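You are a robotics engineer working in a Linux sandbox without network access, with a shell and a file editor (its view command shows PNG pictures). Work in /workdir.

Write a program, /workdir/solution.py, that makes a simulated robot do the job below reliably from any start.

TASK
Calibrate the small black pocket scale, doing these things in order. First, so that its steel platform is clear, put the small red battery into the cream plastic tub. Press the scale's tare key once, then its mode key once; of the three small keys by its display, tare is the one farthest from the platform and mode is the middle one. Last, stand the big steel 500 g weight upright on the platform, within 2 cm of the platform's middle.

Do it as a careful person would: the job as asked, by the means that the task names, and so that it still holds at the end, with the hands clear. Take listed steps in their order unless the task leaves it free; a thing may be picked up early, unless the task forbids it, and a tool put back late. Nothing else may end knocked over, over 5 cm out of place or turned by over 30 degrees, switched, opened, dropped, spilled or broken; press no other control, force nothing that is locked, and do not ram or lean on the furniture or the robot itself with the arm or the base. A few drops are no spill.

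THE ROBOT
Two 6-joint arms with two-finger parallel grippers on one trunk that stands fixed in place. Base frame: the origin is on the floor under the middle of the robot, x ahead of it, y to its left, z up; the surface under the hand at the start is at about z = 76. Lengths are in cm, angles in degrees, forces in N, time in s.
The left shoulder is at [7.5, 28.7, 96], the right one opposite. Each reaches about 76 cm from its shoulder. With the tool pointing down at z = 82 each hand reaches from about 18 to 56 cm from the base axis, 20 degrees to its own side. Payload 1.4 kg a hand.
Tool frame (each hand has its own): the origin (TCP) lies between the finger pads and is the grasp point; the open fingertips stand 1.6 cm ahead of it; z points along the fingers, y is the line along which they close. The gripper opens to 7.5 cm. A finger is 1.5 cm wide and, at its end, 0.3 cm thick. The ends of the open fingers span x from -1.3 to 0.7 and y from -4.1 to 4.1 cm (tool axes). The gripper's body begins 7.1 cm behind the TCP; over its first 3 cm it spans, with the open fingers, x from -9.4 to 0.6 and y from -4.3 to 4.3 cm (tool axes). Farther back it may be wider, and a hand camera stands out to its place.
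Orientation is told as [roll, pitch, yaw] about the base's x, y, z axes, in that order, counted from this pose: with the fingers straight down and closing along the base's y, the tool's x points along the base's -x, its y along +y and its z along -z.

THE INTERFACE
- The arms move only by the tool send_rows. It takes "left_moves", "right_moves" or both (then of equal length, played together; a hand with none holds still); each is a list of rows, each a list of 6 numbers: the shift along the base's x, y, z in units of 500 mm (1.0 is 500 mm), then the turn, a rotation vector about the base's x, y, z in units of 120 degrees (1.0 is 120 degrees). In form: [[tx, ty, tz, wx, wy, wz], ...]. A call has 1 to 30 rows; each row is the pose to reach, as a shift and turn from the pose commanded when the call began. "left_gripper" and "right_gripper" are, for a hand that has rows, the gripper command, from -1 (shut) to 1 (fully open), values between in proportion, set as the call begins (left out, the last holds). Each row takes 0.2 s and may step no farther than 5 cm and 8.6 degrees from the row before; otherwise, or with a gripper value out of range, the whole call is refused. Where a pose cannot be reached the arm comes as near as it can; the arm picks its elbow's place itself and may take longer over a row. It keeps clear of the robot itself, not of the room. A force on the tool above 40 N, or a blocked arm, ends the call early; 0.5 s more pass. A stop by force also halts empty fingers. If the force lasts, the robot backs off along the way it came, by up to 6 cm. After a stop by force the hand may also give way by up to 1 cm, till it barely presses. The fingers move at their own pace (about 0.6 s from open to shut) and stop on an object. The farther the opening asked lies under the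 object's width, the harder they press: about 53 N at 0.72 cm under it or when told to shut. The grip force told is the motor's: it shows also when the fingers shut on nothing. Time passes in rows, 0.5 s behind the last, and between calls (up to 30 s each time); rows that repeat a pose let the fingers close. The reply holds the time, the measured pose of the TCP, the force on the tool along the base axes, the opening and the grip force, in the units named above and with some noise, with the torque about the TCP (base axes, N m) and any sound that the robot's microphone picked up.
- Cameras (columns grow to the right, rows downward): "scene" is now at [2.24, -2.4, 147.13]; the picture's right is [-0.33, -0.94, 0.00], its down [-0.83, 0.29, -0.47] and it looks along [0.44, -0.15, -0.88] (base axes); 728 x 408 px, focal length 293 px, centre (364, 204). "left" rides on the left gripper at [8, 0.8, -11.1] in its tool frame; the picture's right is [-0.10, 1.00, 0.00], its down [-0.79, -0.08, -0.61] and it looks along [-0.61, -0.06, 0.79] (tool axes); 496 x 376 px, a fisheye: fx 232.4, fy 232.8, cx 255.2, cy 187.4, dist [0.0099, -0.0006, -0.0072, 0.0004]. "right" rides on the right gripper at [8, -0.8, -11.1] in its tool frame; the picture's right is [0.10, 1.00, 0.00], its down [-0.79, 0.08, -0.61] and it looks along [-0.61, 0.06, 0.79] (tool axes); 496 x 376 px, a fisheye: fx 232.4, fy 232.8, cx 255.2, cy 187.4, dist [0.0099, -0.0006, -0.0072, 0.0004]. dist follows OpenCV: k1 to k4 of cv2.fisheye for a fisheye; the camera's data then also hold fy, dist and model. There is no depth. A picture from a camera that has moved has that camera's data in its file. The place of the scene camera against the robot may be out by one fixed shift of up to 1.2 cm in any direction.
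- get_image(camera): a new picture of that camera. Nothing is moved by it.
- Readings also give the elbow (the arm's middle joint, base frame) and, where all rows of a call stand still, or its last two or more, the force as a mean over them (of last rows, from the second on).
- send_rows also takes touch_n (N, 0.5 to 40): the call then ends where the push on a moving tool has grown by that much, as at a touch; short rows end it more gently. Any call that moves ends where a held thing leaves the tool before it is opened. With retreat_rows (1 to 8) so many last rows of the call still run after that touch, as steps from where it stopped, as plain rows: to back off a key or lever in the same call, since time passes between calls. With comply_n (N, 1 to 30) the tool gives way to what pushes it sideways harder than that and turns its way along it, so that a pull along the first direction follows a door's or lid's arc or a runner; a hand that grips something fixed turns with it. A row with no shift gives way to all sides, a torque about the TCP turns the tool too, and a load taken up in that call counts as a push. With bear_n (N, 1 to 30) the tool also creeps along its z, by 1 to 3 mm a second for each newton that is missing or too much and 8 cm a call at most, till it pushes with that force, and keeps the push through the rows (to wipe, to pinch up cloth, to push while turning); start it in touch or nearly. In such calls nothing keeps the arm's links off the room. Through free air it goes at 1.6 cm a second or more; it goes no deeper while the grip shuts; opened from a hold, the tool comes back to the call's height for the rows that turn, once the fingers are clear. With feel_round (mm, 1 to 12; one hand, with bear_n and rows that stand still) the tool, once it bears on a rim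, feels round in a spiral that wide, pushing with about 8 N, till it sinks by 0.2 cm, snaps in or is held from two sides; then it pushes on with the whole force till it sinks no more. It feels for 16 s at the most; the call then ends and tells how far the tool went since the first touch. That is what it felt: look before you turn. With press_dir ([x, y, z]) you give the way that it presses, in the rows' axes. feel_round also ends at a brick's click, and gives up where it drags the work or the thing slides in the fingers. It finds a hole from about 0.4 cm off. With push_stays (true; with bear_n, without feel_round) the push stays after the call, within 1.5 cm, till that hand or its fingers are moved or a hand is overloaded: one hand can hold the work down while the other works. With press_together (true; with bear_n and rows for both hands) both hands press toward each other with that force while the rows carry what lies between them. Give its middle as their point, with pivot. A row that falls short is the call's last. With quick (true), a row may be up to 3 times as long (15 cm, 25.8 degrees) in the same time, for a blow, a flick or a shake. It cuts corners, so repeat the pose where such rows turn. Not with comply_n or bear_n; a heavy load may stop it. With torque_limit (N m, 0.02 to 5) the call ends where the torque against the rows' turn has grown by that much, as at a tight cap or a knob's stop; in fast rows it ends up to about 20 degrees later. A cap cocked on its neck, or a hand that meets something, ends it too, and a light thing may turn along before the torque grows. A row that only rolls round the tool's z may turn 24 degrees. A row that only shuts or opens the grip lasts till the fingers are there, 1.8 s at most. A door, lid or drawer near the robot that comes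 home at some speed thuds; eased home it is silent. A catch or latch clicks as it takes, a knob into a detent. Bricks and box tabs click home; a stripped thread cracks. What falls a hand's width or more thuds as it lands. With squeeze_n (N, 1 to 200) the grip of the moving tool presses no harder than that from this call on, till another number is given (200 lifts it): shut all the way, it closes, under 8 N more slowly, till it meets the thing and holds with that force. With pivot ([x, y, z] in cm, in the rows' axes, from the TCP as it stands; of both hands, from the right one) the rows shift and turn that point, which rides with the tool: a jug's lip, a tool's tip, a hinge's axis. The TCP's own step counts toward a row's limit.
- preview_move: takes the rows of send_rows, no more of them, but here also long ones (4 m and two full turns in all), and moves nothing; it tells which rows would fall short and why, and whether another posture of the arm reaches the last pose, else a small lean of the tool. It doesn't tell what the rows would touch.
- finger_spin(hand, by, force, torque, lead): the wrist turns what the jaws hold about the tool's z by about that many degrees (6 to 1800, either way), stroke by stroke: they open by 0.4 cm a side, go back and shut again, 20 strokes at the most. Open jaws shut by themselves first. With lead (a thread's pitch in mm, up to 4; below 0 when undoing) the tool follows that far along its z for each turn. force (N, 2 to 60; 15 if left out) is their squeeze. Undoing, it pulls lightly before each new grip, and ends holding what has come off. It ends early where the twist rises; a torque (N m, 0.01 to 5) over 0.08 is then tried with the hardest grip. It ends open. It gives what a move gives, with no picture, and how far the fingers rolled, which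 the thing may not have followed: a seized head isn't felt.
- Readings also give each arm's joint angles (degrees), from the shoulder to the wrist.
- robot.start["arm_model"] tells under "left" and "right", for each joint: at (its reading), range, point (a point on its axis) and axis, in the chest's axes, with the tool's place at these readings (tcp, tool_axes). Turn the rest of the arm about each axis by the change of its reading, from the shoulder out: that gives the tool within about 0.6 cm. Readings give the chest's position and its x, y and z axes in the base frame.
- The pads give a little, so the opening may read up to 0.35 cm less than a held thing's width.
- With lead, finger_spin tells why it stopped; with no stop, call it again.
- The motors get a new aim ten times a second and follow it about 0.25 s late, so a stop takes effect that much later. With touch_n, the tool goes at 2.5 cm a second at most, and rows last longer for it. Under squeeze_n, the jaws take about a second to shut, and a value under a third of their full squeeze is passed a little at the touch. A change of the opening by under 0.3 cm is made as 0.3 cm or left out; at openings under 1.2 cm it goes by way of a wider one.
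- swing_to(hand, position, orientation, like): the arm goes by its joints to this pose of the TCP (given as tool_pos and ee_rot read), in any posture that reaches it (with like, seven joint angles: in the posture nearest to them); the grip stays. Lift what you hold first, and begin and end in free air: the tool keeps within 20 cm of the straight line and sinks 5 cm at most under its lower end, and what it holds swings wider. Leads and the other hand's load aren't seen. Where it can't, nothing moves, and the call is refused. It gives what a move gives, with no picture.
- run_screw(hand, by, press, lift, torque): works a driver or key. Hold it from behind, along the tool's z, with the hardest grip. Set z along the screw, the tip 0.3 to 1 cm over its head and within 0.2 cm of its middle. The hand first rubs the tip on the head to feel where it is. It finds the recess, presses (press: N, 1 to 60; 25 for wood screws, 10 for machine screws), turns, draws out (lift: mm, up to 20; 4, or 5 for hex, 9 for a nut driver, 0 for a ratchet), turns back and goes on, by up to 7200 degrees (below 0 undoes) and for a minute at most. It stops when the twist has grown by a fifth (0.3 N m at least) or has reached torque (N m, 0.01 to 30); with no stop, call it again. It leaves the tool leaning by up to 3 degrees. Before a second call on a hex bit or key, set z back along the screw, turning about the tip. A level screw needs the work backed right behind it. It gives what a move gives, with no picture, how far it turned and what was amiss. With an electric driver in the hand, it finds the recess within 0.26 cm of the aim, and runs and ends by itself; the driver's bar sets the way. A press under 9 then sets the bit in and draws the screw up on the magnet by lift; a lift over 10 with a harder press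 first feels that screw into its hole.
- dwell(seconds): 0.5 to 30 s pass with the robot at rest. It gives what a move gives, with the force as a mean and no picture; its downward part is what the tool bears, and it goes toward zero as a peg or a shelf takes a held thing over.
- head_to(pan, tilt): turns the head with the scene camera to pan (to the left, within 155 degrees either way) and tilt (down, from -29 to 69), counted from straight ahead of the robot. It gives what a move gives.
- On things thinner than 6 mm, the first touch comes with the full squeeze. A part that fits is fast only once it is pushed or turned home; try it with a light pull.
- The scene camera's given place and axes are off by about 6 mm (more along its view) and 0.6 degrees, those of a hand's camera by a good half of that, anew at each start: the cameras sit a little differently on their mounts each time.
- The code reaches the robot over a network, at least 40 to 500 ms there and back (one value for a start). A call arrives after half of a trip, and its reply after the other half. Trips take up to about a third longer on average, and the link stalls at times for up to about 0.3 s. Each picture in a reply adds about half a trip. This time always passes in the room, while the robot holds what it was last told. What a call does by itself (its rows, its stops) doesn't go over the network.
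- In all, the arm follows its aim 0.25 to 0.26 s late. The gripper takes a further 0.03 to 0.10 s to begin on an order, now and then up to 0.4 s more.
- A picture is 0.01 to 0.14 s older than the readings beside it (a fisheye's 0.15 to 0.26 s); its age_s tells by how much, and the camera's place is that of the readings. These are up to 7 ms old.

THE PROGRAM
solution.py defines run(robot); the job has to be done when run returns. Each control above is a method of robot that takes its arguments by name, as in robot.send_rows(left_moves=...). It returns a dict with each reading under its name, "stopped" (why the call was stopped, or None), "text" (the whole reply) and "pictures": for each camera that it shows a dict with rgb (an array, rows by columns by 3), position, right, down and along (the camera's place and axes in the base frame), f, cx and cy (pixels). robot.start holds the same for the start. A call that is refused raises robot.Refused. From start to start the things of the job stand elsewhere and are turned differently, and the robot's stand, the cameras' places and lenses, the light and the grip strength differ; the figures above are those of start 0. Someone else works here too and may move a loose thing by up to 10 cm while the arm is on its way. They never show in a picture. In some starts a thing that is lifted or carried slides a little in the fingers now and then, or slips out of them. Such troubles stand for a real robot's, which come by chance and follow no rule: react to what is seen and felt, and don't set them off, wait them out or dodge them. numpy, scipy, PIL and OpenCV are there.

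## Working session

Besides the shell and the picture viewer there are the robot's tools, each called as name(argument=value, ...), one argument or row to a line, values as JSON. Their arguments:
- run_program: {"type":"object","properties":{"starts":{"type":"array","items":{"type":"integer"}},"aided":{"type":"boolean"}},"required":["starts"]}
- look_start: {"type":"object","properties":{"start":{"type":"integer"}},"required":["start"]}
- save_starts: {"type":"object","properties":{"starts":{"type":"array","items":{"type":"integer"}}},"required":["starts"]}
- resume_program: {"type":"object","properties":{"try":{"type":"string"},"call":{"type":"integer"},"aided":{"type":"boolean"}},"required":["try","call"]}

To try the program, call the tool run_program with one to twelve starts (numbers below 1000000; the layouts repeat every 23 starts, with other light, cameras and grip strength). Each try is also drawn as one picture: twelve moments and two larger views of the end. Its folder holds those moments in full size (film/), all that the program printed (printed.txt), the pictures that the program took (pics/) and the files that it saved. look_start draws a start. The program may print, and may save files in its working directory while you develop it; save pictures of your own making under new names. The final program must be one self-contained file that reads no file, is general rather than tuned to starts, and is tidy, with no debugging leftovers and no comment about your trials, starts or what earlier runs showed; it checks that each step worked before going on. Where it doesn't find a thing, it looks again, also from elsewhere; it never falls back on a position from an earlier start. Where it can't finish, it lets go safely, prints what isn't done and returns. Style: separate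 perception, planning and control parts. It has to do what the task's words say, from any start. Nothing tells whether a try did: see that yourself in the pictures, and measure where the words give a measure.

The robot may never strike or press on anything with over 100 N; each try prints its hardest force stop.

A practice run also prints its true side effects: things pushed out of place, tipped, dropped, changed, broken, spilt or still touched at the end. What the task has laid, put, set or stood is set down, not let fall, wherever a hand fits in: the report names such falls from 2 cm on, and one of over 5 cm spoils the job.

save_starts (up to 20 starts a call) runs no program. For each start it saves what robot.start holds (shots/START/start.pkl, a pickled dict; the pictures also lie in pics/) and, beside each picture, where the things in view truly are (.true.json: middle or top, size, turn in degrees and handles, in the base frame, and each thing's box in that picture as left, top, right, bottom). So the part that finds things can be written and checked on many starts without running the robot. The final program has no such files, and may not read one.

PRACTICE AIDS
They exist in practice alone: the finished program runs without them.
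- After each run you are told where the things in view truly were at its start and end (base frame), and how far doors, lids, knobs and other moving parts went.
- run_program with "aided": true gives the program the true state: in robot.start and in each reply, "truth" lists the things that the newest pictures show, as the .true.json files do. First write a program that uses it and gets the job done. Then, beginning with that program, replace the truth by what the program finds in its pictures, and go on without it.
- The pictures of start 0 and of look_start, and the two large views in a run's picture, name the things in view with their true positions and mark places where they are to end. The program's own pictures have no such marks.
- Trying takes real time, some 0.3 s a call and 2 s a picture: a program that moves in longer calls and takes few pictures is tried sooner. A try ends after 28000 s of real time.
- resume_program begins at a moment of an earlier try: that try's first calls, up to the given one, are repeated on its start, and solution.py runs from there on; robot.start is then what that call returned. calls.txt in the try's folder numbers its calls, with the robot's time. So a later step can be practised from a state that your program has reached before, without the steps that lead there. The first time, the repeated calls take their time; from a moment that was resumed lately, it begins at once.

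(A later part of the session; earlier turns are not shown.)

```bash
cd /workdir; cat > lst.py <<'E'
import json,pickle,sys
for s in range(40):
    th={}
    for c in ['scene','left','right']:
        for t in json.load(open(f'shots/{s}/pics/000_{c}.true.json'))['things']:
            th.setdefault(t['name'],t)
    st=pickle.load(open(f'shots/{s}/start.pkl','rb'))
    print('==',s,'L',st['left_tool_pos'],'R',st['right_tool_pos'],st['head pan, tilt'],st['chest position'], st['pictures']['scene']['f'])
    for n in ['battery','spent battery tub','calibration weight','pocket scale platform','pocket scale']:
        t=th.get(n)
        if t: print('   ',n,t.get('centre',t.get('top')),t['size'],t['yaw'],t.get('foot_top_z'))
        else: print('   ',n,'MISSING')
    print('    others:',[(n,t.get('centre')) for n,t in th.items() if n not in ['battery','spent battery tub','calibration weight','pocket scale platform','pocket scale']])
E
python3 lst.py
```

```text
== 0 L [25.24, 10.22, 101.04] R [28.9, -16.21, 101.21] [-19.4, 62.2] [-0.0, 0.01, 96.01] 293.3
    battery [39.0, -6.7, 78.6] [4.4, 1.0, 1.0] 94.0 [78.1, 79.1]
    spent battery tub [40.8, 20.5, 79.0] [7.2, 7.0, 6.0] -56.0 [76.0, 82.0]
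    calibration weight [28.6, -17.4, 79.3] [3.8, 3.8, 6.6] -105.0 [76.0, 82.6]
    pocket scale platform [39.9, -5.0, 78.1] [5.5, 7.8] -90.0 None
    pocket scale [38.5, -5.0, 77.1] [7.7, 12.7, 2.1] -90.0 [76.0, 78.1]
    others: [('weighing dish', [50.5, 22.5, 77.1]), ('tester slider', [49.4, -38.7, 77.7]), ('battery tester', [51.6, -42.0, 77.0]), ('woven mat', [63.0, -7.0, 76.1]), ('small weighing dish', [60.0, 22.5, 76.8])]
== 1 L [30.68, 13.21, 101.19] R [30.52, -13.38, 101.14] [17.9, 49.9] [0.02, 0.01, 96.01] 261.3
    battery [47.7, 2.0, 78.6] [4.4, 1.0, 1.0] -158.0 [78.1, 79.1]
    spent battery tub [38.2, 10.9, 79.0] [7.2, 7.0, 6.0] -72.0 [76.0, 82.0]
    calibration weight [44.0, -13.4, 79.3] [3.8, 3.8, 6.6] -164.0 [76.0, 82.6]
    pocket scale platform [44.9, 0.0, 78.1] [5.5, 7.8] -90.0 None
    pocket scale [43.5, 0.0, 77.1] [7.7, 12.7, 2.1] -90.0 [76.0, 78.1]
    others: [('weighing dish', [55.5, 27.5, 77.1]), ('tester slider', [54.4, -33.7, 77.7]), ('battery tester', [56.6, -37.0, 77.0]), ('small weighing dish', [65.0, 27.5, 76.8])]
== 2 L [30.2, 13.92, 101.25] R [29.9, -15.03, 101.19] [-14.4, 66.1] [0.0, 0.01, 96.01] 324.4
    battery [47.0, 1.7, 78.6] [4.4, 1.0, 1.0] 131.0 [78.1, 79.1]
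    spent battery tub [46.9, 19.2, 79.0] [7.2, 7.0, 6.0] 87.0 [76.0, 82.0]
    calibration weight [44.2, -9.1, 79.3] [3.8, 3.8, 6.6] 40.0 [76.0, 82.6]
    pocket scale platform [49.9, 0.0, 78.1] [5.5, 7.8] -90.0 None
    pocket scale [48.5, 0.0, 77.1] [7.7, 12.7, 2.1] -90.0 [76.0, 78.1]
    others: [('weighing dish', [60.5, 27.5, 77.1]), ('tester slider', [59.4, -33.7, 77.7])]
== 3 L [25.43, 10.23, 101.13] R [29.9, -14.98, 101.16] [-5.6, 68.8] [-0.01, -0.02, 96.0] 312.4
    battery [48.0, 1.9, 78.6] [4.4, 1.0, 1.0] 162.0 [78.1, 79.1]
    spent battery tub [40.6, 9.6, 79.0] [7.2, 7.0, 6.0] 20.0 [76.0, 82.0]
    calibration weight [43.9, -25.7, 79.3] [3.8, 3.8, 6.6] -67.0 [76.0, 82.6]
    pocket scale platform [49.9, 0.0, 78.1] [5.5, 7.8] -90.0 None
    pocket scale [48.5, 0.0, 77.1] [7.7, 12.7, 2.1] -90.0 [76.0, 78.1]
    others: [('tester slider', [59.4, -33.7, 77.7])]
== 4 L [30.53, 29.8, 101.0] R [24.48, -30.7, 101.07] [-45.7, 52.5] [0.0, 0.01, 96.01] 261.5
    battery [31.9, -25.9, 78.6] [4.4, 1.0, 1.0] -61.0 [78.0, 79.3]
    spent battery tub [42.1, -9.3, 79.0] [7.2, 7.0, 6.0] -25.0 [76.0, 82.0]
    calibration weight [24.0, -44.0, 79.3] [3.8, 3.8, 6.6] 144.0 [76.0, 82.6]
    pocket scale platform [35.3, -28.2, 78.1] [5.5, 7.8] -135.0 None
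    pocket scale [34.3, -27.2, 77.1] [7.7, 12.7, 2.1] -135.0 [76.0, 78.1]
    others: [('tester slider', [18.2, -58.8, 77.7]), ('woven mat', [50.2, -46.0, 76.1]), ('battery tester', [17.4, -62.6, 77.0])]
== 5 L [26.95, 19.49, 103.25] R [26.67, -6.01, 101.12] [11.2, 61.4] [0.01, 0.02, 95.99] 249.2
    battery [42.3, 5.1, 78.6] [4.4, 1.0, 1.0] 146.0 [78.1, 79.1]
    spent battery tub [46.7, 34.0, 79.0] [7.2, 7.0, 6.0] 95.0 [76.0, 82.0]
    calibration weight [33.1, -12.8, 79.3] [3.8, 3.8, 6.6] 61.0 [76.0, 82.6]
    pocket scale platform [44.9, 5.0, 78.1] [5.5, 7.8] -90.0 None
    pocket scale [43.5, 5.0, 77.1] [7.7, 12.7, 2.1] -90.0 [76.0, 78.1]
    others: [('weighing dish', [55.5, 32.5, 77.1]), ('tester slider', [54.4, -28.7, 77.7])]
== 6 L [25.28, 10.19, 101.18] R [29.63, -15.47, 101.15] [-19.3, 68.8] [-0.0, 0.02, 96.01] 262.3
    battery [47.0, -0.6, 78.6] [4.4, 1.0, 1.0] -102.0 [78.1, 79.1]
    spent battery tub [37.7, 22.4, 79.0] [7.2, 7.0, 6.0] 41.0 [76.0, 82.0]
    calibration weight [33.8, -24.9, 79.3] [3.8, 3.8, 6.6] -82.0 [76.0, 82.6]
    pocket scale platform [44.9, 0.0, 78.1] [5.5, 7.8] -90.0 None
    pocket scale [43.5, 0.0, 77.1] [7.7, 12.7, 2.1] -90.0 [76.0, 78.1]
    others: [('tester slider', [54.4, -33.7, 77.7]), ('weighing dish', [55.5, 27.5, 77.1]), ('battery tester', [56.6, -37.0, 77.0])]
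== 7 L [26.05, 7.92, 101.19] R [30.58, -13.42, 101.16] [16.0, 58.8] [0.0, 0.02, 96.0] 330.6
    battery [45.7, 1.3, 78.6] [4.4, 1.0, 1.0] 103.0 [78.1, 79.1]
    spent battery tub [30.5, 13.2, 79.0] [7.2, 7.0, 6.0] -172.0 [76.0, 82.0]
    calibration weight [45.2, -18.2, 79.3] [3.8, 3.8, 6.6] -49.0 [76.0, 82.6]
    pocket scale platform [44.9, 0.0, 78.1] [5.5, 7.8] -90.0 None
    pocket scale [43.5, 0.0, 77.1] [7.7, 12.7, 2.1] -90.0 [76.0, 78.1]
    others: [('tester slider', [54.4, -33.7, 77.7]), ('weighing dish', [55.5, 27.5, 77.1]), ('battery tester', [56.6, -37.0, 77.0])]
== 8 L [30.73, 12.74, 101.24] R [26.83, -45.23, 100.89] [13.1, 52.3] [0.0, -0.0, 96.0] 291.1
    battery [44.1, -1.8, 78.6] [4.4, 1.0, 1.0] 60.0 [78.1, 79.1]
    spent battery tub [42.2, 29.8, 79.0] [7.2, 7.0, 6.0] 116.0 [76.0, 82.0]
    calibration weight [41.3, -12.8, 79.3] [3.8, 3.8, 6.6] -127.0 [76.0, 82.6]
    pocket scale platform [44.9, 0.0, 78.1] [5.5, 7.8] -90.0 None
    pocket scale [43.5, 0.0, 77.1] [7.7, 12.7, 2.1] -90.0 [76.0, 78.1]
    others: [('wash bowl', [40.0, -65.5, 78.8]), ('weighing dish', [55.5, 27.5, 77.1]), ('tester slider', [54.4, -33.7, 77.7]), ('battery tester', [56.6, -37.0, 77.0]), ('battery tray', [63.0, -50.0, 76.6]), ('small weighing dish', [65.0, 27.5, 76.8])]
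== 9 L [29.83, 14.87, 101.21] R [25.94, -8.68, 101.14] [-5.7, 43.4] [0.0, -0.01, 96.0] 273.2
    battery [50.6, 1.6, 78.6] [4.4, 1.0, 1.0] 110.0 [78.1, 79.1]
    spent battery tub [51.3, 19.3, 79.0] [7.2, 7.0, 6.0] -162.0 [76.0, 82.0]
    calibration weight [46.3, -17.3, 79.3] [3.8, 3.8, 6.6] -171.0 [76.0, 82.6]
    pocket scale platform [49.9, 0.0, 78.1] [5.5, 7.8] -90.0 None
    pocket scale [48.5, 0.0, 77.1] [7.7, 12.7, 2.1] -90.0 [76.0, 78.1]
    others: [('weighing dish', [60.5, 27.5, 77.1])]
== 10 L [26.38, 7.28, 101.15] R [32.32, -22.46, 101.16] [15.5, 68.8] [0.01, -0.0, 96.01] 249.6
    battery [42.1, -4.3, 78.6] [4.4, 1.0, 1.0] -174.0 [78.1, 79.1]
    spent battery tub [44.7, 19.2, 79.0] [7.2, 7.0, 6.0] 6.0 [76.0, 82.0]
    calibration weight [40.2, -32.2, 79.3] [3.8, 3.8, 6.6] -88.0 [76.0, 82.6]
    pocket scale platform [44.9, -5.0, 78.1] [5.5, 7.8] -90.0 None
    pocket scale [43.5, -5.0, 77.1] [7.7, 12.7, 2.1] -90.0 [76.0, 78.1]
    others: [('tester slider', [54.4, -38.7, 77.7]), ('battery tester', [56.6, -42.0, 77.0]), ('weighing dish', [55.5, 22.5, 77.1])]
== 11 L [30.57, 13.2, 101.17] R [25.49, -9.88, 101.07] [-19.9, 68.8] [0.01, 0.0, 95.99] 295.6
    battery [39.8, 1.8, 78.6] [4.4, 1.0, 1.0] 82.0 [78.1, 79.1]
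    spent battery tub [30.1, 12.3, 79.0] [7.2, 7.0, 6.0] -43.0 [76.0, 82.0]
    calibration weight [31.5, -15.5, 79.3] [3.8, 3.8, 6.6] 99.0 [76.0, 82.6]
    pocket scale platform [39.9, 0.0, 78.1] [5.5, 7.8] -90.0 None
    pocket scale [38.5, 0.0, 77.1] [7.7, 12.7, 2.1] -90.0 [76.0, 78.1]
    others: [('weighing dish', [50.5, 27.5, 77.1]), ('small weighing dish', [60.0, 27.5, 76.8]), ('tester slider', [49.4, -33.7, 77.7]), ('woven mat', [63.0, -2.0, 76.1])]
== 12 L [26.6, 6.62, 101.19] R [30.15, -15.1, 101.5] [8.2, 49.2] [-0.0, -0.01, 96.02] 334.2
    battery [43.9, -2.2, 78.5] [4.4, 1.0, 1.0] 62.0 [77.8, 79.2]
    spent battery tub [49.6, 16.2, 79.0] [7.2, 7.0, 6.0] 20.0 [76.0, 82.0]
    calibration weight [54.0, -28.7, 79.3] [3.8, 3.8, 6.6] -79.0 [76.0, 82.6]
    pocket scale platform [49.9, -5.0, 78.1] [5.5, 7.8] -90.0 None
    pocket scale [48.5, -5.0, 77.1] [7.7, 12.7, 2.1] -90.0 [76.0, 78.1]
    others: [('tester slider', [59.4, -38.7, 77.7]), ('weighing dish', [60.5, 22.5, 77.1])]
== 13 L [29.61, 15.29, 101.18] R [30.72, -13.44, 101.32] [-7.4, 60.1] [-0.01, -0.01, 96.0] 336.6
    battery [47.4, 1.8, 78.6] [4.4, 1.0, 1.0] 158.0 [78.1, 79.1]
    spent battery tub [43.1, 19.0, 79.0] [7.2, 7.0, 6.0] -146.0 [76.0, 82.0]
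    calibration weight [48.3, -9.6, 79.3] [3.8, 3.8, 6.6] 36.0 [76.0, 82.6]
    pocket scale platform [44.9, 0.0, 78.1] [5.5, 7.8] -90.0 None
    pocket scale [43.5, 0.0, 77.1] [7.7, 12.7, 2.1] -90.0 [76.0, 78.1]
    others: [('weighing dish', [55.5, 27.5, 77.1]), ('tester slider', [54.4, -33.7, 77.7]), ('battery tester', [56.6, -37.0, 77.0]), ('small weighing dish', [65.0, 27.5, 76.8])]
== 14 L [30.73, 12.93, 101.2] R [30.08, -14.56, 101.18] [25.2, 57.1] [0.0, -0.0, 95.99] 244.0
    battery [45.1, 2.0, 78.6] [4.4, 1.0, 1.0] -177.0 [78.0, 79.2]
    spent battery tub [38.2, 15.3, 79.0] [7.2, 7.0, 6.0] 18.0 [76.0, 82.0]
    calibration weight [50.5, -18.8, 79.3] [3.8, 3.8, 6.6] 152.0 [76.0, 82.6]
    pocket scale platform [49.9, 0.0, 78.1] [5.5, 7.8] -90.0 None
    pocket scale [48.5, 0.0, 77.1] [7.7, 12.7, 2.1] -90.0 [76.0, 78.1]
    others: [('weighing dish', [60.5, 27.5, 77.1]), ('tester slider', [59.4, -33.7, 77.7])]
== 15 L [29.1, 16.47, 101.1] R [30.26, -13.93, 101.19] [7.7, 54.9] [-0.0, -0.01, 96.01] 314.5
    battery [41.3, 1.8, 78.5] [4.4, 1.0, 1.0] -7.0 [78.0, 79.1]
    spent battery tub [34.8, 23.7, 79.0] [7.2, 7.0, 6.0] -49.0 [76.0, 82.0]
    calibration weight [40.4, -20.1, 79.3] [3.8, 3.8, 6.6] 86.0 [76.0, 82.6]
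    pocket scale platform [44.9, 5.0, 78.1] [5.5, 7.8] -90.0 None
    pocket scale [43.5, 5.0, 77.1] [7.7, 12.7, 2.1] -90.0 [76.0, 78.1]
    others: [('tester slider', [54.4, -28.7, 77.7]), ('weighing dish', [55.5, 32.5, 77.1]), ('battery tester', [56.6, -32.0, 77.0])]
== 16 L [30.05, 14.57, 101.19] R [30.26, -14.21, 101.17] [-12.8, 54.6] [0.0, -0.0, 96.01] 337.4
    battery [42.6, 2.5, 78.6] [4.4, 1.0, 1.0] -134.0 [78.1, 79.1]
    spent battery tub [39.1, 19.8, 79.0] [7.2, 7.0, 6.0] 153.0 [76.0, 82.0]
    calibration weight [47.1, -17.3, 79.3] [3.8, 3.8, 6.6] 177.0 [76.0, 82.6]
    pocket scale platform [44.9, 5.0, 78.1] [5.5, 7.8] -90.0 None
    pocket scale [43.5, 5.0, 77.1] [7.7, 12.7, 2.1] -90.0 [76.0, 78.1]
    others: [('tester slider', [54.4, -28.7, 77.7]), ('weighing dish', [55.5, 32.5, 77.1]), ('battery tester', [56.6, -32.0, 77.0])]
== 17 L [26.68, 5.94, 101.19] R [32.1, -22.92, 101.18] [-28.0, 54.4] [-0.01, 0.01, 96.0] 267.5
    battery [39.0, -3.6, 78.6] [4.4, 1.0, 1.0] -64.0 [78.1, 79.1]
    spent battery tub [36.6, 6.3, 79.0] [7.2, 7.0, 6.0] -167.0 [76.0, 82.0]
    calibration weight [38.1, -26.6, 79.3] [3.8, 3.8, 6.6] -135.0 [76.0, 82.6]
    pocket scale platform [39.9, -5.0, 78.1] [5.5, 7.8] -90.0 None
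    pocket scale [38.5, -5.0, 77.1] [7.7, 12.7, 2.1] -90.0 [76.0, 78.1]
    others: [('tester slider', [49.4, -38.7, 77.7]), ('battery tester', [51.6, -42.0, 77.0]), ('weighing dish', [50.5, 22.5, 77.1]), ('woven mat', [63.0, -7.0, 76.1]), ('small weighing dish', [60.0, 22.5, 76.8])]
== 18 L [30.32, 13.92, 101.15] R [28.75, -17.14, 101.15] [2.6, 58.3] [-0.0, 0.01, 96.0] 316.4
    battery [41.5, 2.7, 78.6] [4.4, 1.0, 1.0] -17.0 [78.1, 79.1]
    spent battery tub [37.8, 10.4, 79.0] [7.2, 7.0, 6.0] 172.0 [76.0, 82.0]
    calibration weight [45.0, -21.0, 79.3] [3.8, 3.8, 6.6] 13.0 [76.0, 82.6]
    pocket scale platform [44.9, 0.0, 78.1] [5.5, 7.8] -90.0 None
    pocket scale [43.5, 0.0, 77.1] [7.7, 12.7, 2.1] -90.0 [76.0, 78.1]
    others: [('weighing dish', [55.5, 27.5, 77.1]), ('tester slider', [54.4, -33.7, 77.7]), ('battery tester', [56.6, -37.0, 77.0])]
== 19 L [30.65, 13.06, 101.19] R [25.56, -9.79, 101.11] [15.4, 55.5] [0.01, 0.01, 96.01] 288.6
    battery [55.6, 1.0, 78.6] [4.4, 1.0, 1.0] 167.0 [78.1, 79.1]
    spent battery tub [46.5, 16.3, 79.0] [7.2, 7.0, 6.0] -147.0 [76.0, 82.0]
    calibration weight [52.3, -16.0, 79.3] [3.8, 3.8, 6.6] -49.0 [76.0, 82.6]
    pocket scale platform [54.9, 0.0, 78.1] [5.5, 7.8] -90.0 None
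    pocket scale [53.5, 0.0, 77.1] [7.7, 12.7, 2.1] -90.0 [76.0, 78.1]
    others: [('weighing dish', [65.5, 27.5, 77.1])]
== 20 L [25.46, 9.43, 101.15] R [31.88, -23.26, 101.19] [11.2, 58.0] [-0.0, 0.0, 96.0] 335.3
    battery [36.9, -3.5, 78.6] [4.4, 1.0, 1.0] 176.0 [78.1, 79.1]
    spent battery tub [31.1, 6.3, 79.0] [7.2, 7.0, 6.0] 145.0 [76.0, 82.0]
    calibration weight [43.4, -14.7, 79.3] [3.8, 3.8, 6.6] 37.0 [76.0, 82.6]
    pocket scale platform [39.9, -5.0, 78.1] [5.5, 7.8] -90.0 None
    pocket scale [38.5, -5.0, 77.1] [7.7, 12.7, 2.1] -90.0 [76.0, 78.1]
    others: [('tester slider', [49.4, -38.7, 77.7]), ('battery tester', [51.6, -42.0, 77.0]), ('weighing dish', [50.5, 22.5, 77.1]), ('woven mat', [63.0, -7.0, 76.1])]
== 21 L [29.79, 14.31, 101.17] R [29.31, -16.1, 101.17] [-24.7, 59.9] [0.0, -0.01, 96.0] 296.4
    battery [37.7, 0.3, 78.6] [4.4, 1.0, 1.0] 155.0 [78.1, 79.1]
    spent battery tub [33.2, 11.8, 79.0] [7.2, 7.0, 6.0] -37.0 [76.0, 82.0]
    calibration weight [40.6, -20.0, 79.3] [3.8, 3.8, 6.6] -10.0 [76.0, 82.6]
    pocket scale platform [39.9, 0.0, 78.1] [5.5, 7.8] -90.0 None
    pocket scale [38.5, 0.0, 77.1] [7.7, 12.7, 2.1] -90.0 [76.0, 78.1]
    others: [('tester slider', [49.4, -33.7, 77.7]), ('weighing dish', [50.5, 27.5, 77.1]), ('battery tester', [51.6, -37.0, 77.0]), ('small weighing dish', [60.0, 27.5, 76.8]), ('woven mat', [63.0, -2.0, 76.1])]
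== 22 L [25.85, 9.03, 101.19] R [25.29, -9.93, 101.22] [10.9, 64.0] [-0.0, -0.02, 96.0] 299.2
    battery [36.7, 0.0, 78.6] [4.4, 1.0, 1.0] 141.0 [78.1, 79.1]
    spent battery tub [36.9, 13.2, 79.0] [7.2, 7.0, 6.0] 95.0 [76.0, 82.0]
    calibration weight [37.6, -19.1, 79.3] [3.8, 3.8, 6.6] -140.0 [76.0, 82.6]
    pocket scale platform [39.9, 0.0, 78.1] [5.5, 7.8] -90.0 None
    pocket scale [38.5, 0.0, 77.1] [7.7, 12.7, 2.1] -90.0 [76.0, 78.1]
    others: [('weighing dish', [50.5, 27.5, 77.1]), ('tester slider', [49.4, -33.7, 77.7]), ('battery tester', [51.6, -37.0, 77.0])]
== 23 L [25.94, 8.18, 101.15] R [32.3, -22.31, 101.14] [-17.4, 52.9] [-0.0, -0.01, 95.99] 278.8
    battery [39.0, -6.7, 78.6] [4.4, 1.0, 1.0] 94.0 [78.1, 79.1]
    spent battery tub [40.8, 20.5, 79.0] [7.2, 7.0, 6.0] -56.0 [76.0, 82.0]
    calibration weight [28.6, -17.4, 79.3] [3.8, 3.8, 6.6] -105.0 [76.0, 82.6]
    pocket scale platform [39.9, -5.0, 78.1] [5.5, 7.8] -90.0 None
    pocket scale [38.5, -5.0, 77.1] [7.7, 12.7, 2.1] -90.0 [76.0, 78.1]
    others: [('tester slider', [49.4, -38.7, 77.7]), ('battery tester', [51.6, -42.0, 77.0]), ('weighing dish', [50.5, 22.5, 77.1]), ('woven mat', [63.0, -7.0, 76.1]), ('small weighing dish', [60.0, 22.5, 76.8])]
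== 24 L [25.78, 8.71, 101.19] R [25.5, -9.82, 101.11] [-22.8, 68.8] [-0.0, -0.0, 95.98] 268.9
    battery [47.7, 2.0, 78.6] [4.4, 1.0, 1.0] -158.0 [78.1, 79.1]
    spent battery tub [38.2, 10.9, 79.0] [7.2, 7.0, 6.0] -72.0 [76.0, 82.0]
    calibration weight [44.0, -13.4, 79.3] [3.8, 3.8, 6.6] -164.0 [76.0, 82.6]
    pocket scale platform [44.9, 0.0, 78.1] [5.5, 7.8] -90.0 None
    pocket scale [43.5, 0.0, 77.1] [7.7, 12.7, 2.1] -90.0 [76.0, 78.1]
    others: [('weighing dish', [55.5, 27.5, 77.1]), ('tester slider', [54.4, -33.7, 77.7])]
== 25 L [25.44, 9.48, 101.21] R [25.93, -9.01, 101.16] [22.4, 66.7] [-0.01, 0.01, 96.0] 244.6
    battery [47.0, 1.7, 78.6] [4.4, 1.0, 1.0] 131.0 [78.1, 79.1]
    spent battery tub [46.9, 19.2, 79.0] [7.2, 7.0, 6.0] 87.0 [76.0, 82.0]
    calibration weight [44.2, -9.1, 79.3] [3.8, 3.8, 6.6] 40.0 [76.0, 82.6]
    pocket scale platform [49.9, 0.0, 78.1] [5.5, 7.8] -90.0 None
    pocket scale [48.5, 0.0, 77.1] [7.7, 12.7, 2.1] -90.0 [76.0, 78.1]
    others: []
== 26 L [30.71, 13.3, 101.19] R [30.76, -13.09, 101.17] [13.0, 63.3] [0.0, -0.0, 95.99] 258.2
    battery [48.0, 1.9, 78.6] [4.4, 1.0, 1.0] 162.0 [78.1, 79.1]
    spent battery tub [40.6, 9.6, 79.0] [7.2, 7.0, 6.0] 20.0 [76.0, 82.0]
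    calibration weight [43.9, -25.7, 79.3] [3.8, 3.8, 6.6] -67.0 [76.0, 82.6]
    pocket scale platform [49.9, 0.0, 78.1] [5.5, 7.8] -90.0 None
    pocket scale [48.5, 0.0, 77.1] [7.7, 12.7, 2.1] -90.0 [76.0, 78.1]
    others: [('weighing dish', [60.5, 27.5, 77.1]), ('tester slider', [59.4, -33.7, 77.7])]
== 27 L [30.54, 30.0, 101.02] R [28.63, -42.31, 101.12] [-20.5, 64.7] [0.02, 0.01, 95.98] 322.9
    battery [31.9, -25.9, 78.6] [4.4, 1.0, 1.0] -61.0 [78.0, 79.3]
    spent battery tub [42.1, -9.3, 79.0] [7.2, 7.0, 6.0] -25.0 [76.0, 82.0]
    calibration weight [24.0, -44.1, 79.3] [3.8, 3.8, 6.6] 144.0 [76.0, 82.6]
    pocket scale platform [35.3, -28.2, 78.1] [5.5, 7.8] -135.0 None
    pocket scale [34.3, -27.2, 77.1] [7.7, 12.7, 2.1] -135.0 [76.0, 78.1]
    others: [('tester slider', [18.2, -58.8, 77.7]), ('woven mat', [50.2, -46.0, 76.1]), ('battery tester', [17.4, -62.6, 77.0]), ('right work table drawer', [21.9, -61.9, 66.2]), ('case hook', [23.1, -76.1, 79.0]), ('weight case lid', [25.4, -79.2, 82.0]), ('weight case', [25.5, -79.2, 77.3])]
== 28 L [31.74, 23.27, 101.14] R [25.71, -9.28, 101.16] [31.0, 66.5] [0.0, -0.02, 96.01] 276.8
    battery [42.3, 5.1, 78.6] [4.4, 1.0, 1.0] 146.0 [78.1, 79.1]
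    spent battery tub [46.7, 34.0, 79.0] [7.2, 7.0, 6.0] 95.0 [76.0, 82.0]
    calibration weight [33.1, -12.8, 79.3] [3.8, 3.8, 6.6] 61.0 [76.0, 82.6]
    pocket scale platform [44.9, 5.0, 78.1] [5.5, 7.8] -90.0 None
    pocket scale [43.5, 5.0, 77.1] [7.7, 12.7, 2.1] -90.0 [76.0, 78.1]
    others: [('weighing dish', [55.5, 32.5, 77.1]), ('tester slider', [54.5, -28.7, 77.7]), ('small weighing dish', [65.0, 32.5, 76.8])]
== 29 L [25.45, 9.79, 101.2] R [25.78, -9.22, 101.14] [8.6, 67.4] [0.0, -0.0, 96.0] 332.9
    battery [47.0, -0.6, 78.6] [4.4, 1.0, 1.0] -102.0 [78.1, 79.1]
    spent battery tub [37.7, 22.4, 79.0] [7.2, 7.0, 6.0] 41.0 [76.0, 82.0]
    calibration weight [33.8, -24.9, 79.3] [3.8, 3.8, 6.6] -82.0 [76.0, 82.6]
    pocket scale platform [44.9, 0.0, 78.1] [5.5, 7.8] -90.0 None
    pocket scale [43.5, 0.0, 77.1] [7.7, 12.7, 2.1] -90.0 [76.0, 78.1]
    others: [('weighing dish', [55.5, 27.5, 77.1]), ('tester slider', [54.4, -33.7, 77.7])]
== 30 L [29.8, 15.1, 101.16] R [29.45, -15.47, 101.12] [0.8, 68.8] [-0.01, -0.0, 95.99] 247.6
    battery [45.7, 1.3, 78.6] [4.4, 1.0, 1.0] 103.0 [78.1, 79.1]
    spent battery tub [30.5, 13.2, 79.0] [7.2, 7.0, 6.0] -172.0 [76.0, 82.0]
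    calibration weight [45.2, -18.2, 79.3] [3.8, 3.8, 6.6] -49.0 [76.0, 82.6]
    pocket scale platform [44.9, 0.0, 78.1] [5.5, 7.8] -90.0 None
    pocket scale [43.5, 0.0, 77.1] [7.7, 12.7, 2.1] -90.0 [76.0, 78.1]
    others: [('weighing dish', [55.5, 27.5, 77.1]), ('tester slider', [54.4, -33.7, 77.7]), ('battery tester', [56.6, -37.0, 77.0]), ('small weighing dish', [65.0, 27.5, 76.8])]
== 31 L [29.27, 16.25, 101.16] R [26.84, -45.22, 100.87] [5.9, 56.7] [-0.01, -0.01, 96.01] 291.0
    battery [44.1, -1.8, 78.6] [4.4, 1.0, 1.0] 60.0 [78.1, 79.1]
    spent battery tub [42.2, 29.8, 79.0] [7.2, 7.0, 6.0] 116.0 [76.0, 82.0]
    calibration weight [41.3, -12.8, 79.3] [3.8, 3.8, 6.6] -127.0 [76.0, 82.6]
    pocket scale platform [44.9, 0.0, 78.1] [5.5, 7.8] -90.0 None
    pocket scale [43.5, 0.0, 77.1] [7.7, 12.7, 2.1] -90.0 [76.0, 78.1]
    others: [('wash bowl', [40.0, -65.5, 78.8]), ('weighing dish', [55.5, 27.5, 77.1]), ('tester slider', [54.4, -33.7, 77.7]), ('battery tester', [56.6, -37.0, 77.0]), ('battery tray', [63.0, -50.0, 76.6]), ('small weighing dish', [65.0, 27.5, 76.8])]
== 32 L [30.85, 12.96, 101.21] R [29.28, -15.7, 101.17] [6.3, 54.8] [-0.01, -0.01, 96.0] 251.1
    battery [50.6, 1.6, 78.6] [4.4, 1.0, 1.0] 110.0 [78.1, 79.1]
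    spent battery tub [51.3, 19.3, 79.0] [7.2, 7.0, 6.0] -162.0 [76.0, 82.0]
    calibration weight [46.3, -17.3, 79.3] [3.8, 3.8, 6.6] -171.0 [76.0, 82.6]
    pocket scale platform [49.9, 0.0, 78.1] [5.5, 7.8] -90.0 None
    pocket scale [48.5, 0.0, 77.1] [7.7, 12.7, 2.1] -90.0 [76.0, 78.1]
    others: [('weighing dish', [60.5, 27.5, 77.1]), ('tester slider', [59.4, -33.7, 77.7])]
== 33 L [25.88, 8.91, 101.15] R [28.68, -16.82, 101.1] [-5.1, 65.5] [0.01, 0.01, 95.99] 260.2
    battery [42.1, -4.3, 78.6] [4.4, 1.0, 1.0] -174.0 [78.1, 79.1]
    spent battery tub [44.7, 19.2, 79.0] [7.2, 7.0, 6.0] 6.0 [76.0, 82.0]
    calibration weight [40.2, -32.2, 79.3] [3.8, 3.8, 6.6] -88.0 [76.0, 82.6]
    pocket scale platform [44.9, -5.0, 78.1] [5.5, 7.8] -90.0 None
    pocket scale [43.5, -5.0, 77.1] [7.7, 12.7, 2.1] -90.0 [76.0, 78.1]
    others: [('weighing dish', [55.5, 22.5, 77.1]), ('tester slider', [54.4, -38.7, 77.7])]
== 34 L [25.44, 10.13, 101.13] R [29.99, -14.26, 101.14] [-23.2, 61.5] [-0.01, 0.02, 96.0] 250.7
    battery [39.8, 1.8, 78.6] [4.4, 1.0, 1.0] 82.0 [78.1, 79.1]
    spent battery tub [30.1, 12.3, 79.0] [7.2, 7.0, 6.0] -43.0 [76.0, 82.0]
    calibration weight [31.5, -15.5, 79.3] [3.8, 3.8, 6.6] 99.0 [76.0, 82.6]
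    pocket scale platform [39.9, 0.0, 78.1] [5.5, 7.8] -90.0 None
    pocket scale [38.5, 0.0, 77.1] [7.7, 12.7, 2.1] -90.0 [76.0, 78.1]
    others: [('tester slider', [49.4, -33.7, 77.7]), ('weighing dish', [50.5, 27.5, 77.1]), ('battery tester', [51.6, -37.0, 77.0]), ('woven mat', [63.0, -2.0, 76.1])]
== 35 L [25.95, 8.19, 101.19] R [30.27, -14.29, 101.18] [2.0, 54.0] [0.01, 0.01, 96.0] 301.9
    battery [44.1, -2.3, 78.5] [4.4, 1.0, 1.0] 62.0 [77.8, 79.2]
    spent battery tub [49.6, 16.2, 79.0] [7.2, 7.0, 6.0] 20.0 [76.0, 82.0]
    calibration weight [54.0, -28.7, 79.3] [3.8, 3.8, 6.6] -79.0 [76.0, 82.6]
    pocket scale platform [49.9, -5.0, 78.1] [5.5, 7.8] -90.0 None
    pocket scale [48.5, -5.0, 77.1] [7.7, 12.7, 2.1] -90.0 [76.0, 78.1]
    others: [('tester slider', [59.4, -38.7, 77.7]), ('weighing dish', [60.5, 22.5, 77.1])]
== 36 L [23.72, 13.68, 103.4] R [26.22, -8.08, 101.26] [-11.6, 68.8] [-0.0, 0.0, 96.01] 270.6
    battery [47.4, 1.8, 78.6] [4.4, 1.0, 1.0] 158.0 [78.1, 79.1]
    spent battery tub [43.1, 19.0, 79.0] [7.2, 7.0, 6.0] -146.0 [76.0, 82.0]
    calibration weight [48.3, -9.6, 79.3] [3.8, 3.8, 6.6] 36.0 [76.0, 82.6]
    pocket scale platform [44.9, 0.0, 78.1] [5.5, 7.8] -90.0 None
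    pocket scale [43.5, 0.0, 77.1] [7.7, 12.7, 2.1] -90.0 [76.0, 78.1]
    others: [('weighing dish', [55.5, 27.5, 77.1]), ('tester slider', [54.4, -33.7, 77.7])]
== 37 L [30.12, 14.13, 101.21] R [25.46, -9.5, 101.13] [-14.2, 50.4] [0.01, -0.01, 96.0] 280.6
    battery [45.1, 2.0, 78.6] [4.4, 1.0, 1.0] -177.0 [78.0, 79.2]
    spent battery tub [38.2, 15.3, 79.0] [7.2, 7.0, 6.0] 18.0 [76.0, 82.0]
    calibration weight [50.5, -18.8, 79.3] [3.8, 3.8, 6.6] 152.0 [76.0, 82.6]
    pocket scale platform [49.9, 0.0, 78.1] [5.5, 7.8] -90.0 None
    pocket scale [48.5, 0.0, 77.1] [7.7, 12.7, 2.1] -90.0 [76.0, 78.1]
    others: [('weighing dish', [60.5, 27.5, 77.1])]
== 38 L [28.26, 17.72, 101.1] R [30.71, -13.33, 101.18] [-8.4, 68.8] [0.01, 0.01, 96.0] 316.7
    battery [41.3, 1.8, 78.5] [4.4, 1.0, 1.0] -7.0 [78.0, 79.1]
    spent battery tub [34.8, 23.7, 79.0] [7.2, 7.0, 6.0] -49.0 [76.0, 82.0]
    calibration weight [40.4, -20.1, 79.3] [3.8, 3.8, 6.6] 86.0 [76.0, 82.6]
    pocket scale platform [44.9, 5.0, 78.1] [5.5, 7.8] -90.0 None
    pocket scale [43.5, 5.0, 77.1] [7.7, 12.7, 2.1] -90.0 [76.0, 78.1]
    others: [('tester slider', [54.4, -28.7, 77.7]), ('weighing dish', [55.5, 32.5, 77.1]), ('battery tester', [56.6, -32.0, 77.0])]
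== 39 L [28.46, 17.25, 101.17] R [25.52, -9.46, 101.18] [25.3, 51.5] [0.01, 0.0, 96.0] 284.4
    battery [42.6, 2.5, 78.6] [4.4, 1.0, 1.0] -134.0 [78.1, 79.1]
    spent battery tub [39.1, 19.8, 79.0] [7.2, 7.0, 6.0] 153.0 [76.0, 82.0]
    calibration weight [47.1, -17.3, 79.3] [3.8, 3.8, 6.6] 177.0 [76.0, 82.6]
    pocket scale platform [44.9, 5.0, 78.1] [5.5, 7.8] -90.0 None
    pocket scale [43.5, 5.0, 77.1] [7.7, 12.7, 2.1] -90.0 [76.0, 78.1]
    others: [('weighing dish', [55.5, 32.5, 77.1]), ('tester slider', [54.5, -28.7, 77.7])]
```

```bash
cd /workdir; mkdir -p v; python3 - <<'E'
from PIL import Image
for k,rng in enumerate([range(0,6),range(6,12),range(12,18),range(18,24)]):
    W=Image.new('RGB',(728*2,408*3))
    for i,s in enumerate(rng):
        W.paste(Image.open(f'shots/{s}/pics/000_scene.png'),((i%2)*728,(i//2)*408))
    W.save(f'v/sc{k}.png')
im=Image.open('shots/0/pics/000_right.png').resize((496*3,376*3),Image.LANCZOS); im.save('v/r0.png')
E
```

```text
(no output)
```

View /workdir/v/sc0.png

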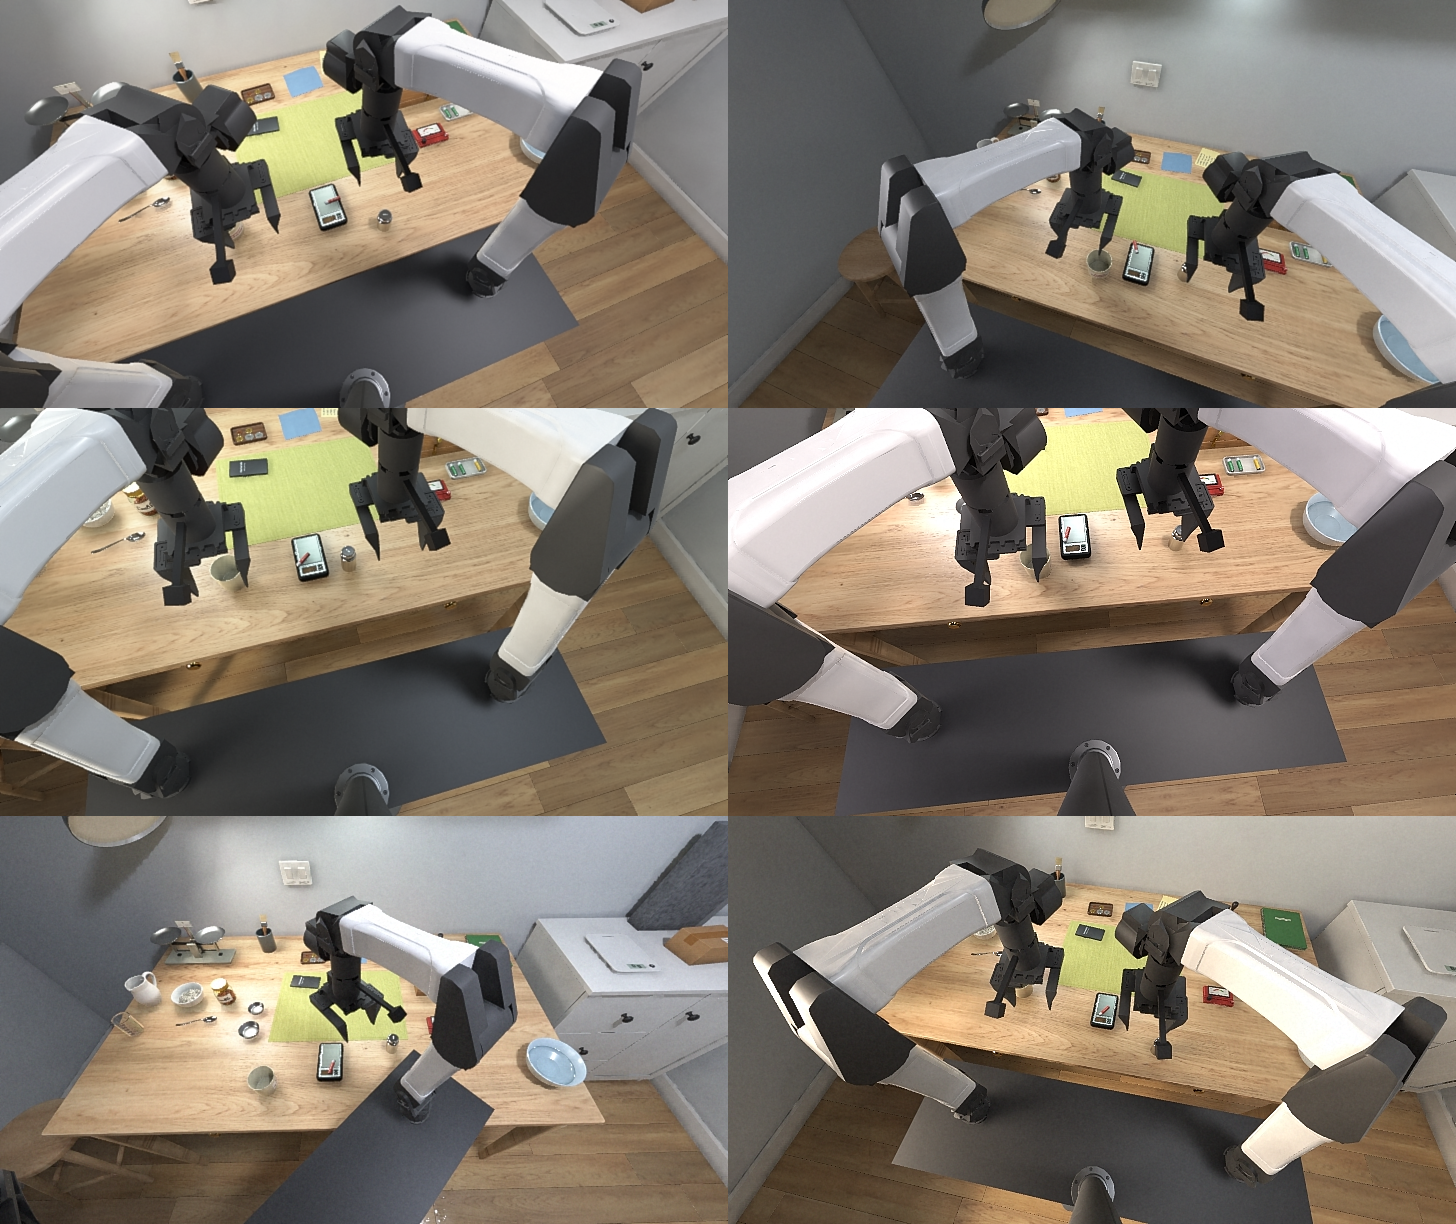

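View /workdir/v/r0.png

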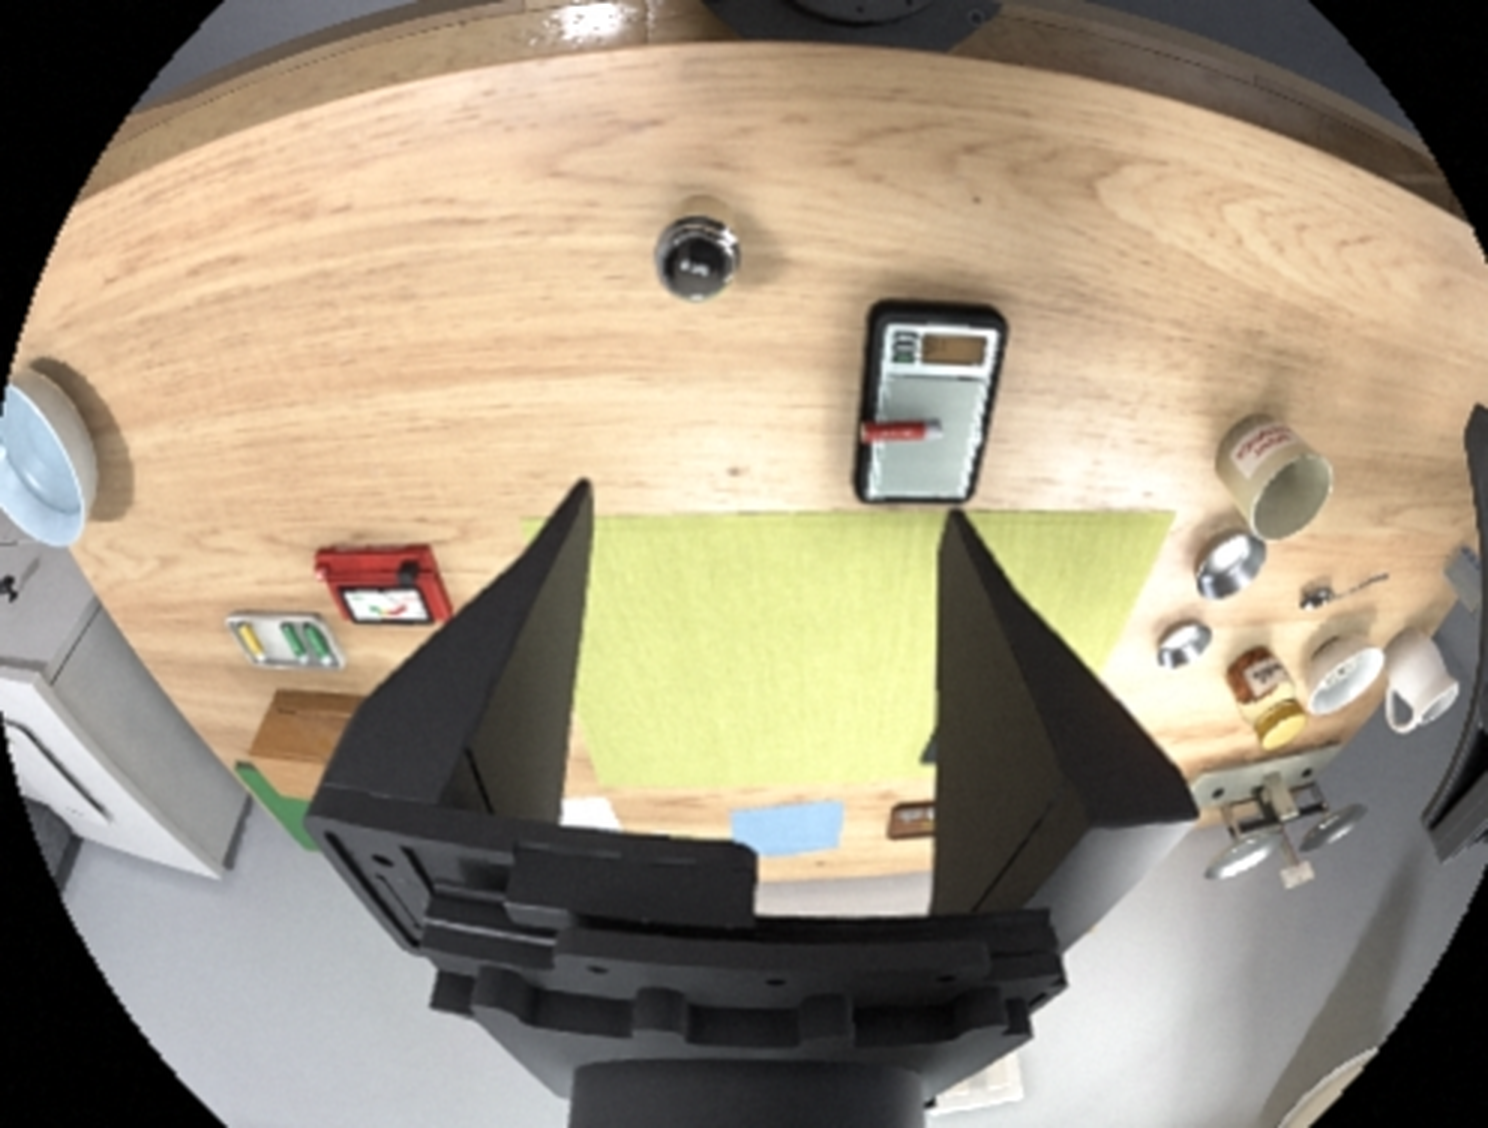

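```bash
cd /workdir; cat > kin.py <<'E'
import numpy as np, pickle
from scipy.spatial.transform import Rotation as Rot
from scipy.optimize import least_squares
DOWN=np.diag([-1.,1,-1])
def rot(v): return Rot.from_rotvec(v).as_matrix()
def rpy2R(r): return Rot.from_euler('xyz',r,degrees=True).as_matrix()@DOWN
def R2rpy(R): return Rot.from_matrix(R@DOWN).as_euler('xyz',degrees=True)
class Arm:
    def __init__(s,st,hand):
        m=st['arm_model'][hand]
        s.idx=[0,1,3,4,5,6]
        s.at=np.array(m['at'])[s.idx]; s.rng=np.array(m['range'])[s.idx]
        s.pt=np.array(m['point'])[s.idx]+st['chest position']; s.ax=np.array(m['axis'])[s.idx]
        s.ax/=np.linalg.norm(s.ax,axis=1)[:,None]
        s.tcp=np.array(m['tcp'])+st['chest position']; s.R=np.array(m['tool_axes']).T
    def fk(s,q):
        R=np.eye(3);t=np.zeros(3)
        for i in range(6):
            r=rot(s.ax[i]*np.radians(q[i]-s.at[i]))
            t=t+R@(s.pt[i]-r@s.pt[i]); R=R@r
        return R@s.tcp+t,R@s.R
    def ik(s,p,R,q0=None):
        def f(q):
            pp,RR=s.fk(q); return np.r_[pp-p,20*Rot.from_matrix(RR@R.T).as_rotvec()]
        q0=s.at if q0 is None else q0
        r=least_squares(f,np.clip(q0,s.rng[:,0]+.1,s.rng[:,1]-.1),bounds=(s.rng[:,0],s.rng[:,1]),max_nfev=40)
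        return r.x,np.linalg.norm(r.fun)
E
python3 - <<'E'
from kin import *
np.set_printoptions(precision=1,suppress=True,linewidth=200)
st=pickle.load(open('shots/0/start.pkl','rb'))
for h in ['left','right']:
    a=Arm(st,h); print(a.fk(a.at)[0],R2rpy(a.fk(a.at)[1]))
a=Arm(st,'left')
for p in [(55.6,1,80),(50,1.6,80),(45,0,80),(39,-6.7,80),(48,-2,80)]:
  print(p)
  for tilt in [0,10,20,30]:
    out=[]
    az=np.arctan2(p[1]-30,p[0]-6)
    for yaw in range(-150,91,30):
        R=rot(np.array([-np.sin(az),np.cos(az),0])*-np.radians(tilt))@rpy2R([0,0,yaw])
        q,e=a.ik(np.array(p,float),R)
        out.append(f'{yaw}:{q[2]:.0f}' if e<.05 else f'{yaw}:--')
    print('  ',tilt,out)
E
```

```text
[ 25.2  10.2 101.1] [ 0.5  0.5 -0.2]
[ 28.9 -16.2 101.2] [0.1 0.6 0.6]
(55.6, 1, 80)
   0 ['-150:--', '-120:--', '-90:--', '-60:--', '-30:--', '0:--', '30:--', '60:--', '90:--']
   10 ['-150:44', '-120:--', '-90:--', '-60:--', '-30:--', '0:--', '30:--', '60:--', '90:45']
   20 ['-150:69', '-120:58', '-90:43', '-60:23', '-30:--', '0:23', '30:43', '60:58', '90:69']
   30 ['-150:85', '-120:77', '-90:68', '-60:61', '-30:58', '0:61', '30:68', '60:77', '90:85']
(50, 1.6, 80)
   0 ['-150:49', '-120:25', '-90:--', '-60:--', '-30:--', '0:--', '30:--', '60:32', '90:--']
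   10 ['-150:73', '-120:61', '-90:48', '-60:35', '-30:28', '0:37', '30:51', '60:64', '90:--']
   20 ['-150:89', '-120:81', '-90:72', '-60:65', '-30:63', '0:66', '30:73', '60:82', '90:--']
   30 ['-150:102', '-120:95', '-90:89', '-60:84', '-30:82', '0:84', '30:90', '60:97', '90:--']
(45, 0, 80)
   0 ['-150:66', '-120:53', '-90:36', '-60:--', '-30:--', '0:25', '30:45', '60:60', '90:--']
   10 ['-150:84', '-120:75', '-90:65', '-60:58', '-30:57', '0:61', '30:70', '60:80', '90:--']
   20 ['-150:99', '-120:91', '-90:84', '-60:79', '-30:78', '0:81', '30:87', '60:95', '90:--']
   30 ['-150:111', '-120:104', '-90:98', '-60:94', '-30:94', '0:96', '30:101', '60:108', '90:--']
(39, -6.7, 80)
   0 ['-150:61', '-120:46', '-90:26', '-60:--', '-30:--', '0:31', '30:50', '60:63', '90:--']
   10 ['-150:80', '-120:71', '-90:61', '-60:56', '-30:57', '0:63', '30:73', '60:82', '90:--']
   20 ['-150:96', '-120:88', '-90:81', '-60:77', '-30:78', '0:82', '30:89', '60:97', '90:--']
   30 ['-150:108', '-120:102', '-90:96', '-60:93', '-30:94', '0:97', '30:103', '60:109', '90:--']
(48, -2, 80)
   0 ['-150:43', '-120:--', '-90:--', '-60:--', '-30:--', '0:--', '30:--', '60:31', '90:--']
   10 ['-150:69', '-120:57', '-90:42', '-60:26', '-30:16', '0:34', '30:50', '60:63', '90:--']
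   20 ['-150:86', '-120:78', '-90:69', '-60:62', '-30:61', '0:65', '30:73', '60:82', '90:--']
   30 ['-150:100', '-120:93', '-90:86', '-60:81', '-30:80', '0:83', '30:89', '60:96', '90:--']
```

```bash
cd /workdir; cat > base.py <<'E'
import numpy as np, pickle, cv2
from scipy.spatial.transform import Rotation as Rot
DOWN=np.diag([-1.,1,-1])
def rot(v): return Rot.from_rotvec(v).as_matrix()
def rpy2R(r): return Rot.from_euler('xyz',r,degrees=True).as_matrix()@DOWN
def R2rpy(R): return Rot.from_matrix(R@DOWN).as_euler('xyz',degrees=True)
class X:
    def __init__(s,robot):
        s.r=robot; s.last=robot.start; s.log=[]
    def pose(s,h): return np.array(s.last[h+'_tool_pos']),rpy2R(s.last[h+'_ee_rot'])
    def rec(s,tag,r):
        s.last=r; s.log.append((tag,r)); return r
    def rows(s,h,d,w,step=3.,astep=7.,hold=0,**k):
        n=int(max(1,np.ceil(np.linalg.norm(d)/step),np.ceil(np.degrees(np.linalg.norm(w))/astep)))
        rows=[list(np.r_[np.array(d)*i/n/50,np.degrees(w)*i/n/120]) for i in range(1,n+1)]
        rows+=[rows[-1]]*hold
        return s.rec('move',s.r.send_rows(**{h+'_moves':[[float(x) for x in r] for r in rows]},**k))
    def go(s,h,p,rpy,**k):
        p0,R0=s.pose(h); R=rpy2R(rpy)
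        r=s.rows(h,np.array(p)-p0,Rot.from_matrix(R@R0.T).as_rotvec(),**k)
        print('go',h,p,rpy,'->',r[h+'_tool_pos'],r[h+'_ee_rot'],r[h+'_ft_force'],r['stopped'],list(r.get('pictures',{})),r['time'])
        return r
    def img(s,c,tag='img'):
        r=s.r.get_image(camera=c); s.log.append((tag,r)); return r
    def save(s): pickle.dump(s.log,open('log.pkl','wb'))
E
cat base.py > solution.py; cat >> solution.py <<'E'
def run(robot):
    x=X(robot)
    r=x.go('left',[28,25,101],[0,0,0]); print(r['text']); print(r.keys())
    r=x.img('right'); print(r['text']); print(r.keys())
    x.go('right',[36,-7,92],[0,0,0]); x.img('right')
    x.go('right',[36,-7,86],[0,0,0]); x.img('right')
    x.go('right',[34,-7,83],[0,0,0],right_gripper=-1,hold=3); x.img('right')
    x.go('right',[34,-7,81.5],[0,0,0]); r=x.img('right'); print(r.get('truth'))
    x.go('right',[34,-7,81.5],[0,-20,0]); x.img('right')
    x.go('right',[34,-7,82],[0,0,60]); x.img('right')
    x.go('right',[34,-4,92],[0,0,0]); x.img('right')
    x.go('left',[34,14,88],[-35,0,-90][:0]+list(R2rpy(rot([0,0,-np.pi/2])@rpy2R([0,-30,0])))); x.img('left')
    x.go('right',[34,-1,88],[0,0,0]); x.img('left');x.img('right')
    x.go('right',[34,-1,88],[0,0,0],right_gripper=1,hold=3); x.img('left');x.img('right')
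    x.go('right',[34,-1,88],[0,0,0],right_gripper=-.3,hold=3); x.img('left');x.img('right');x.img('scene')
    x.save()
E
```

```text
(no output)
```

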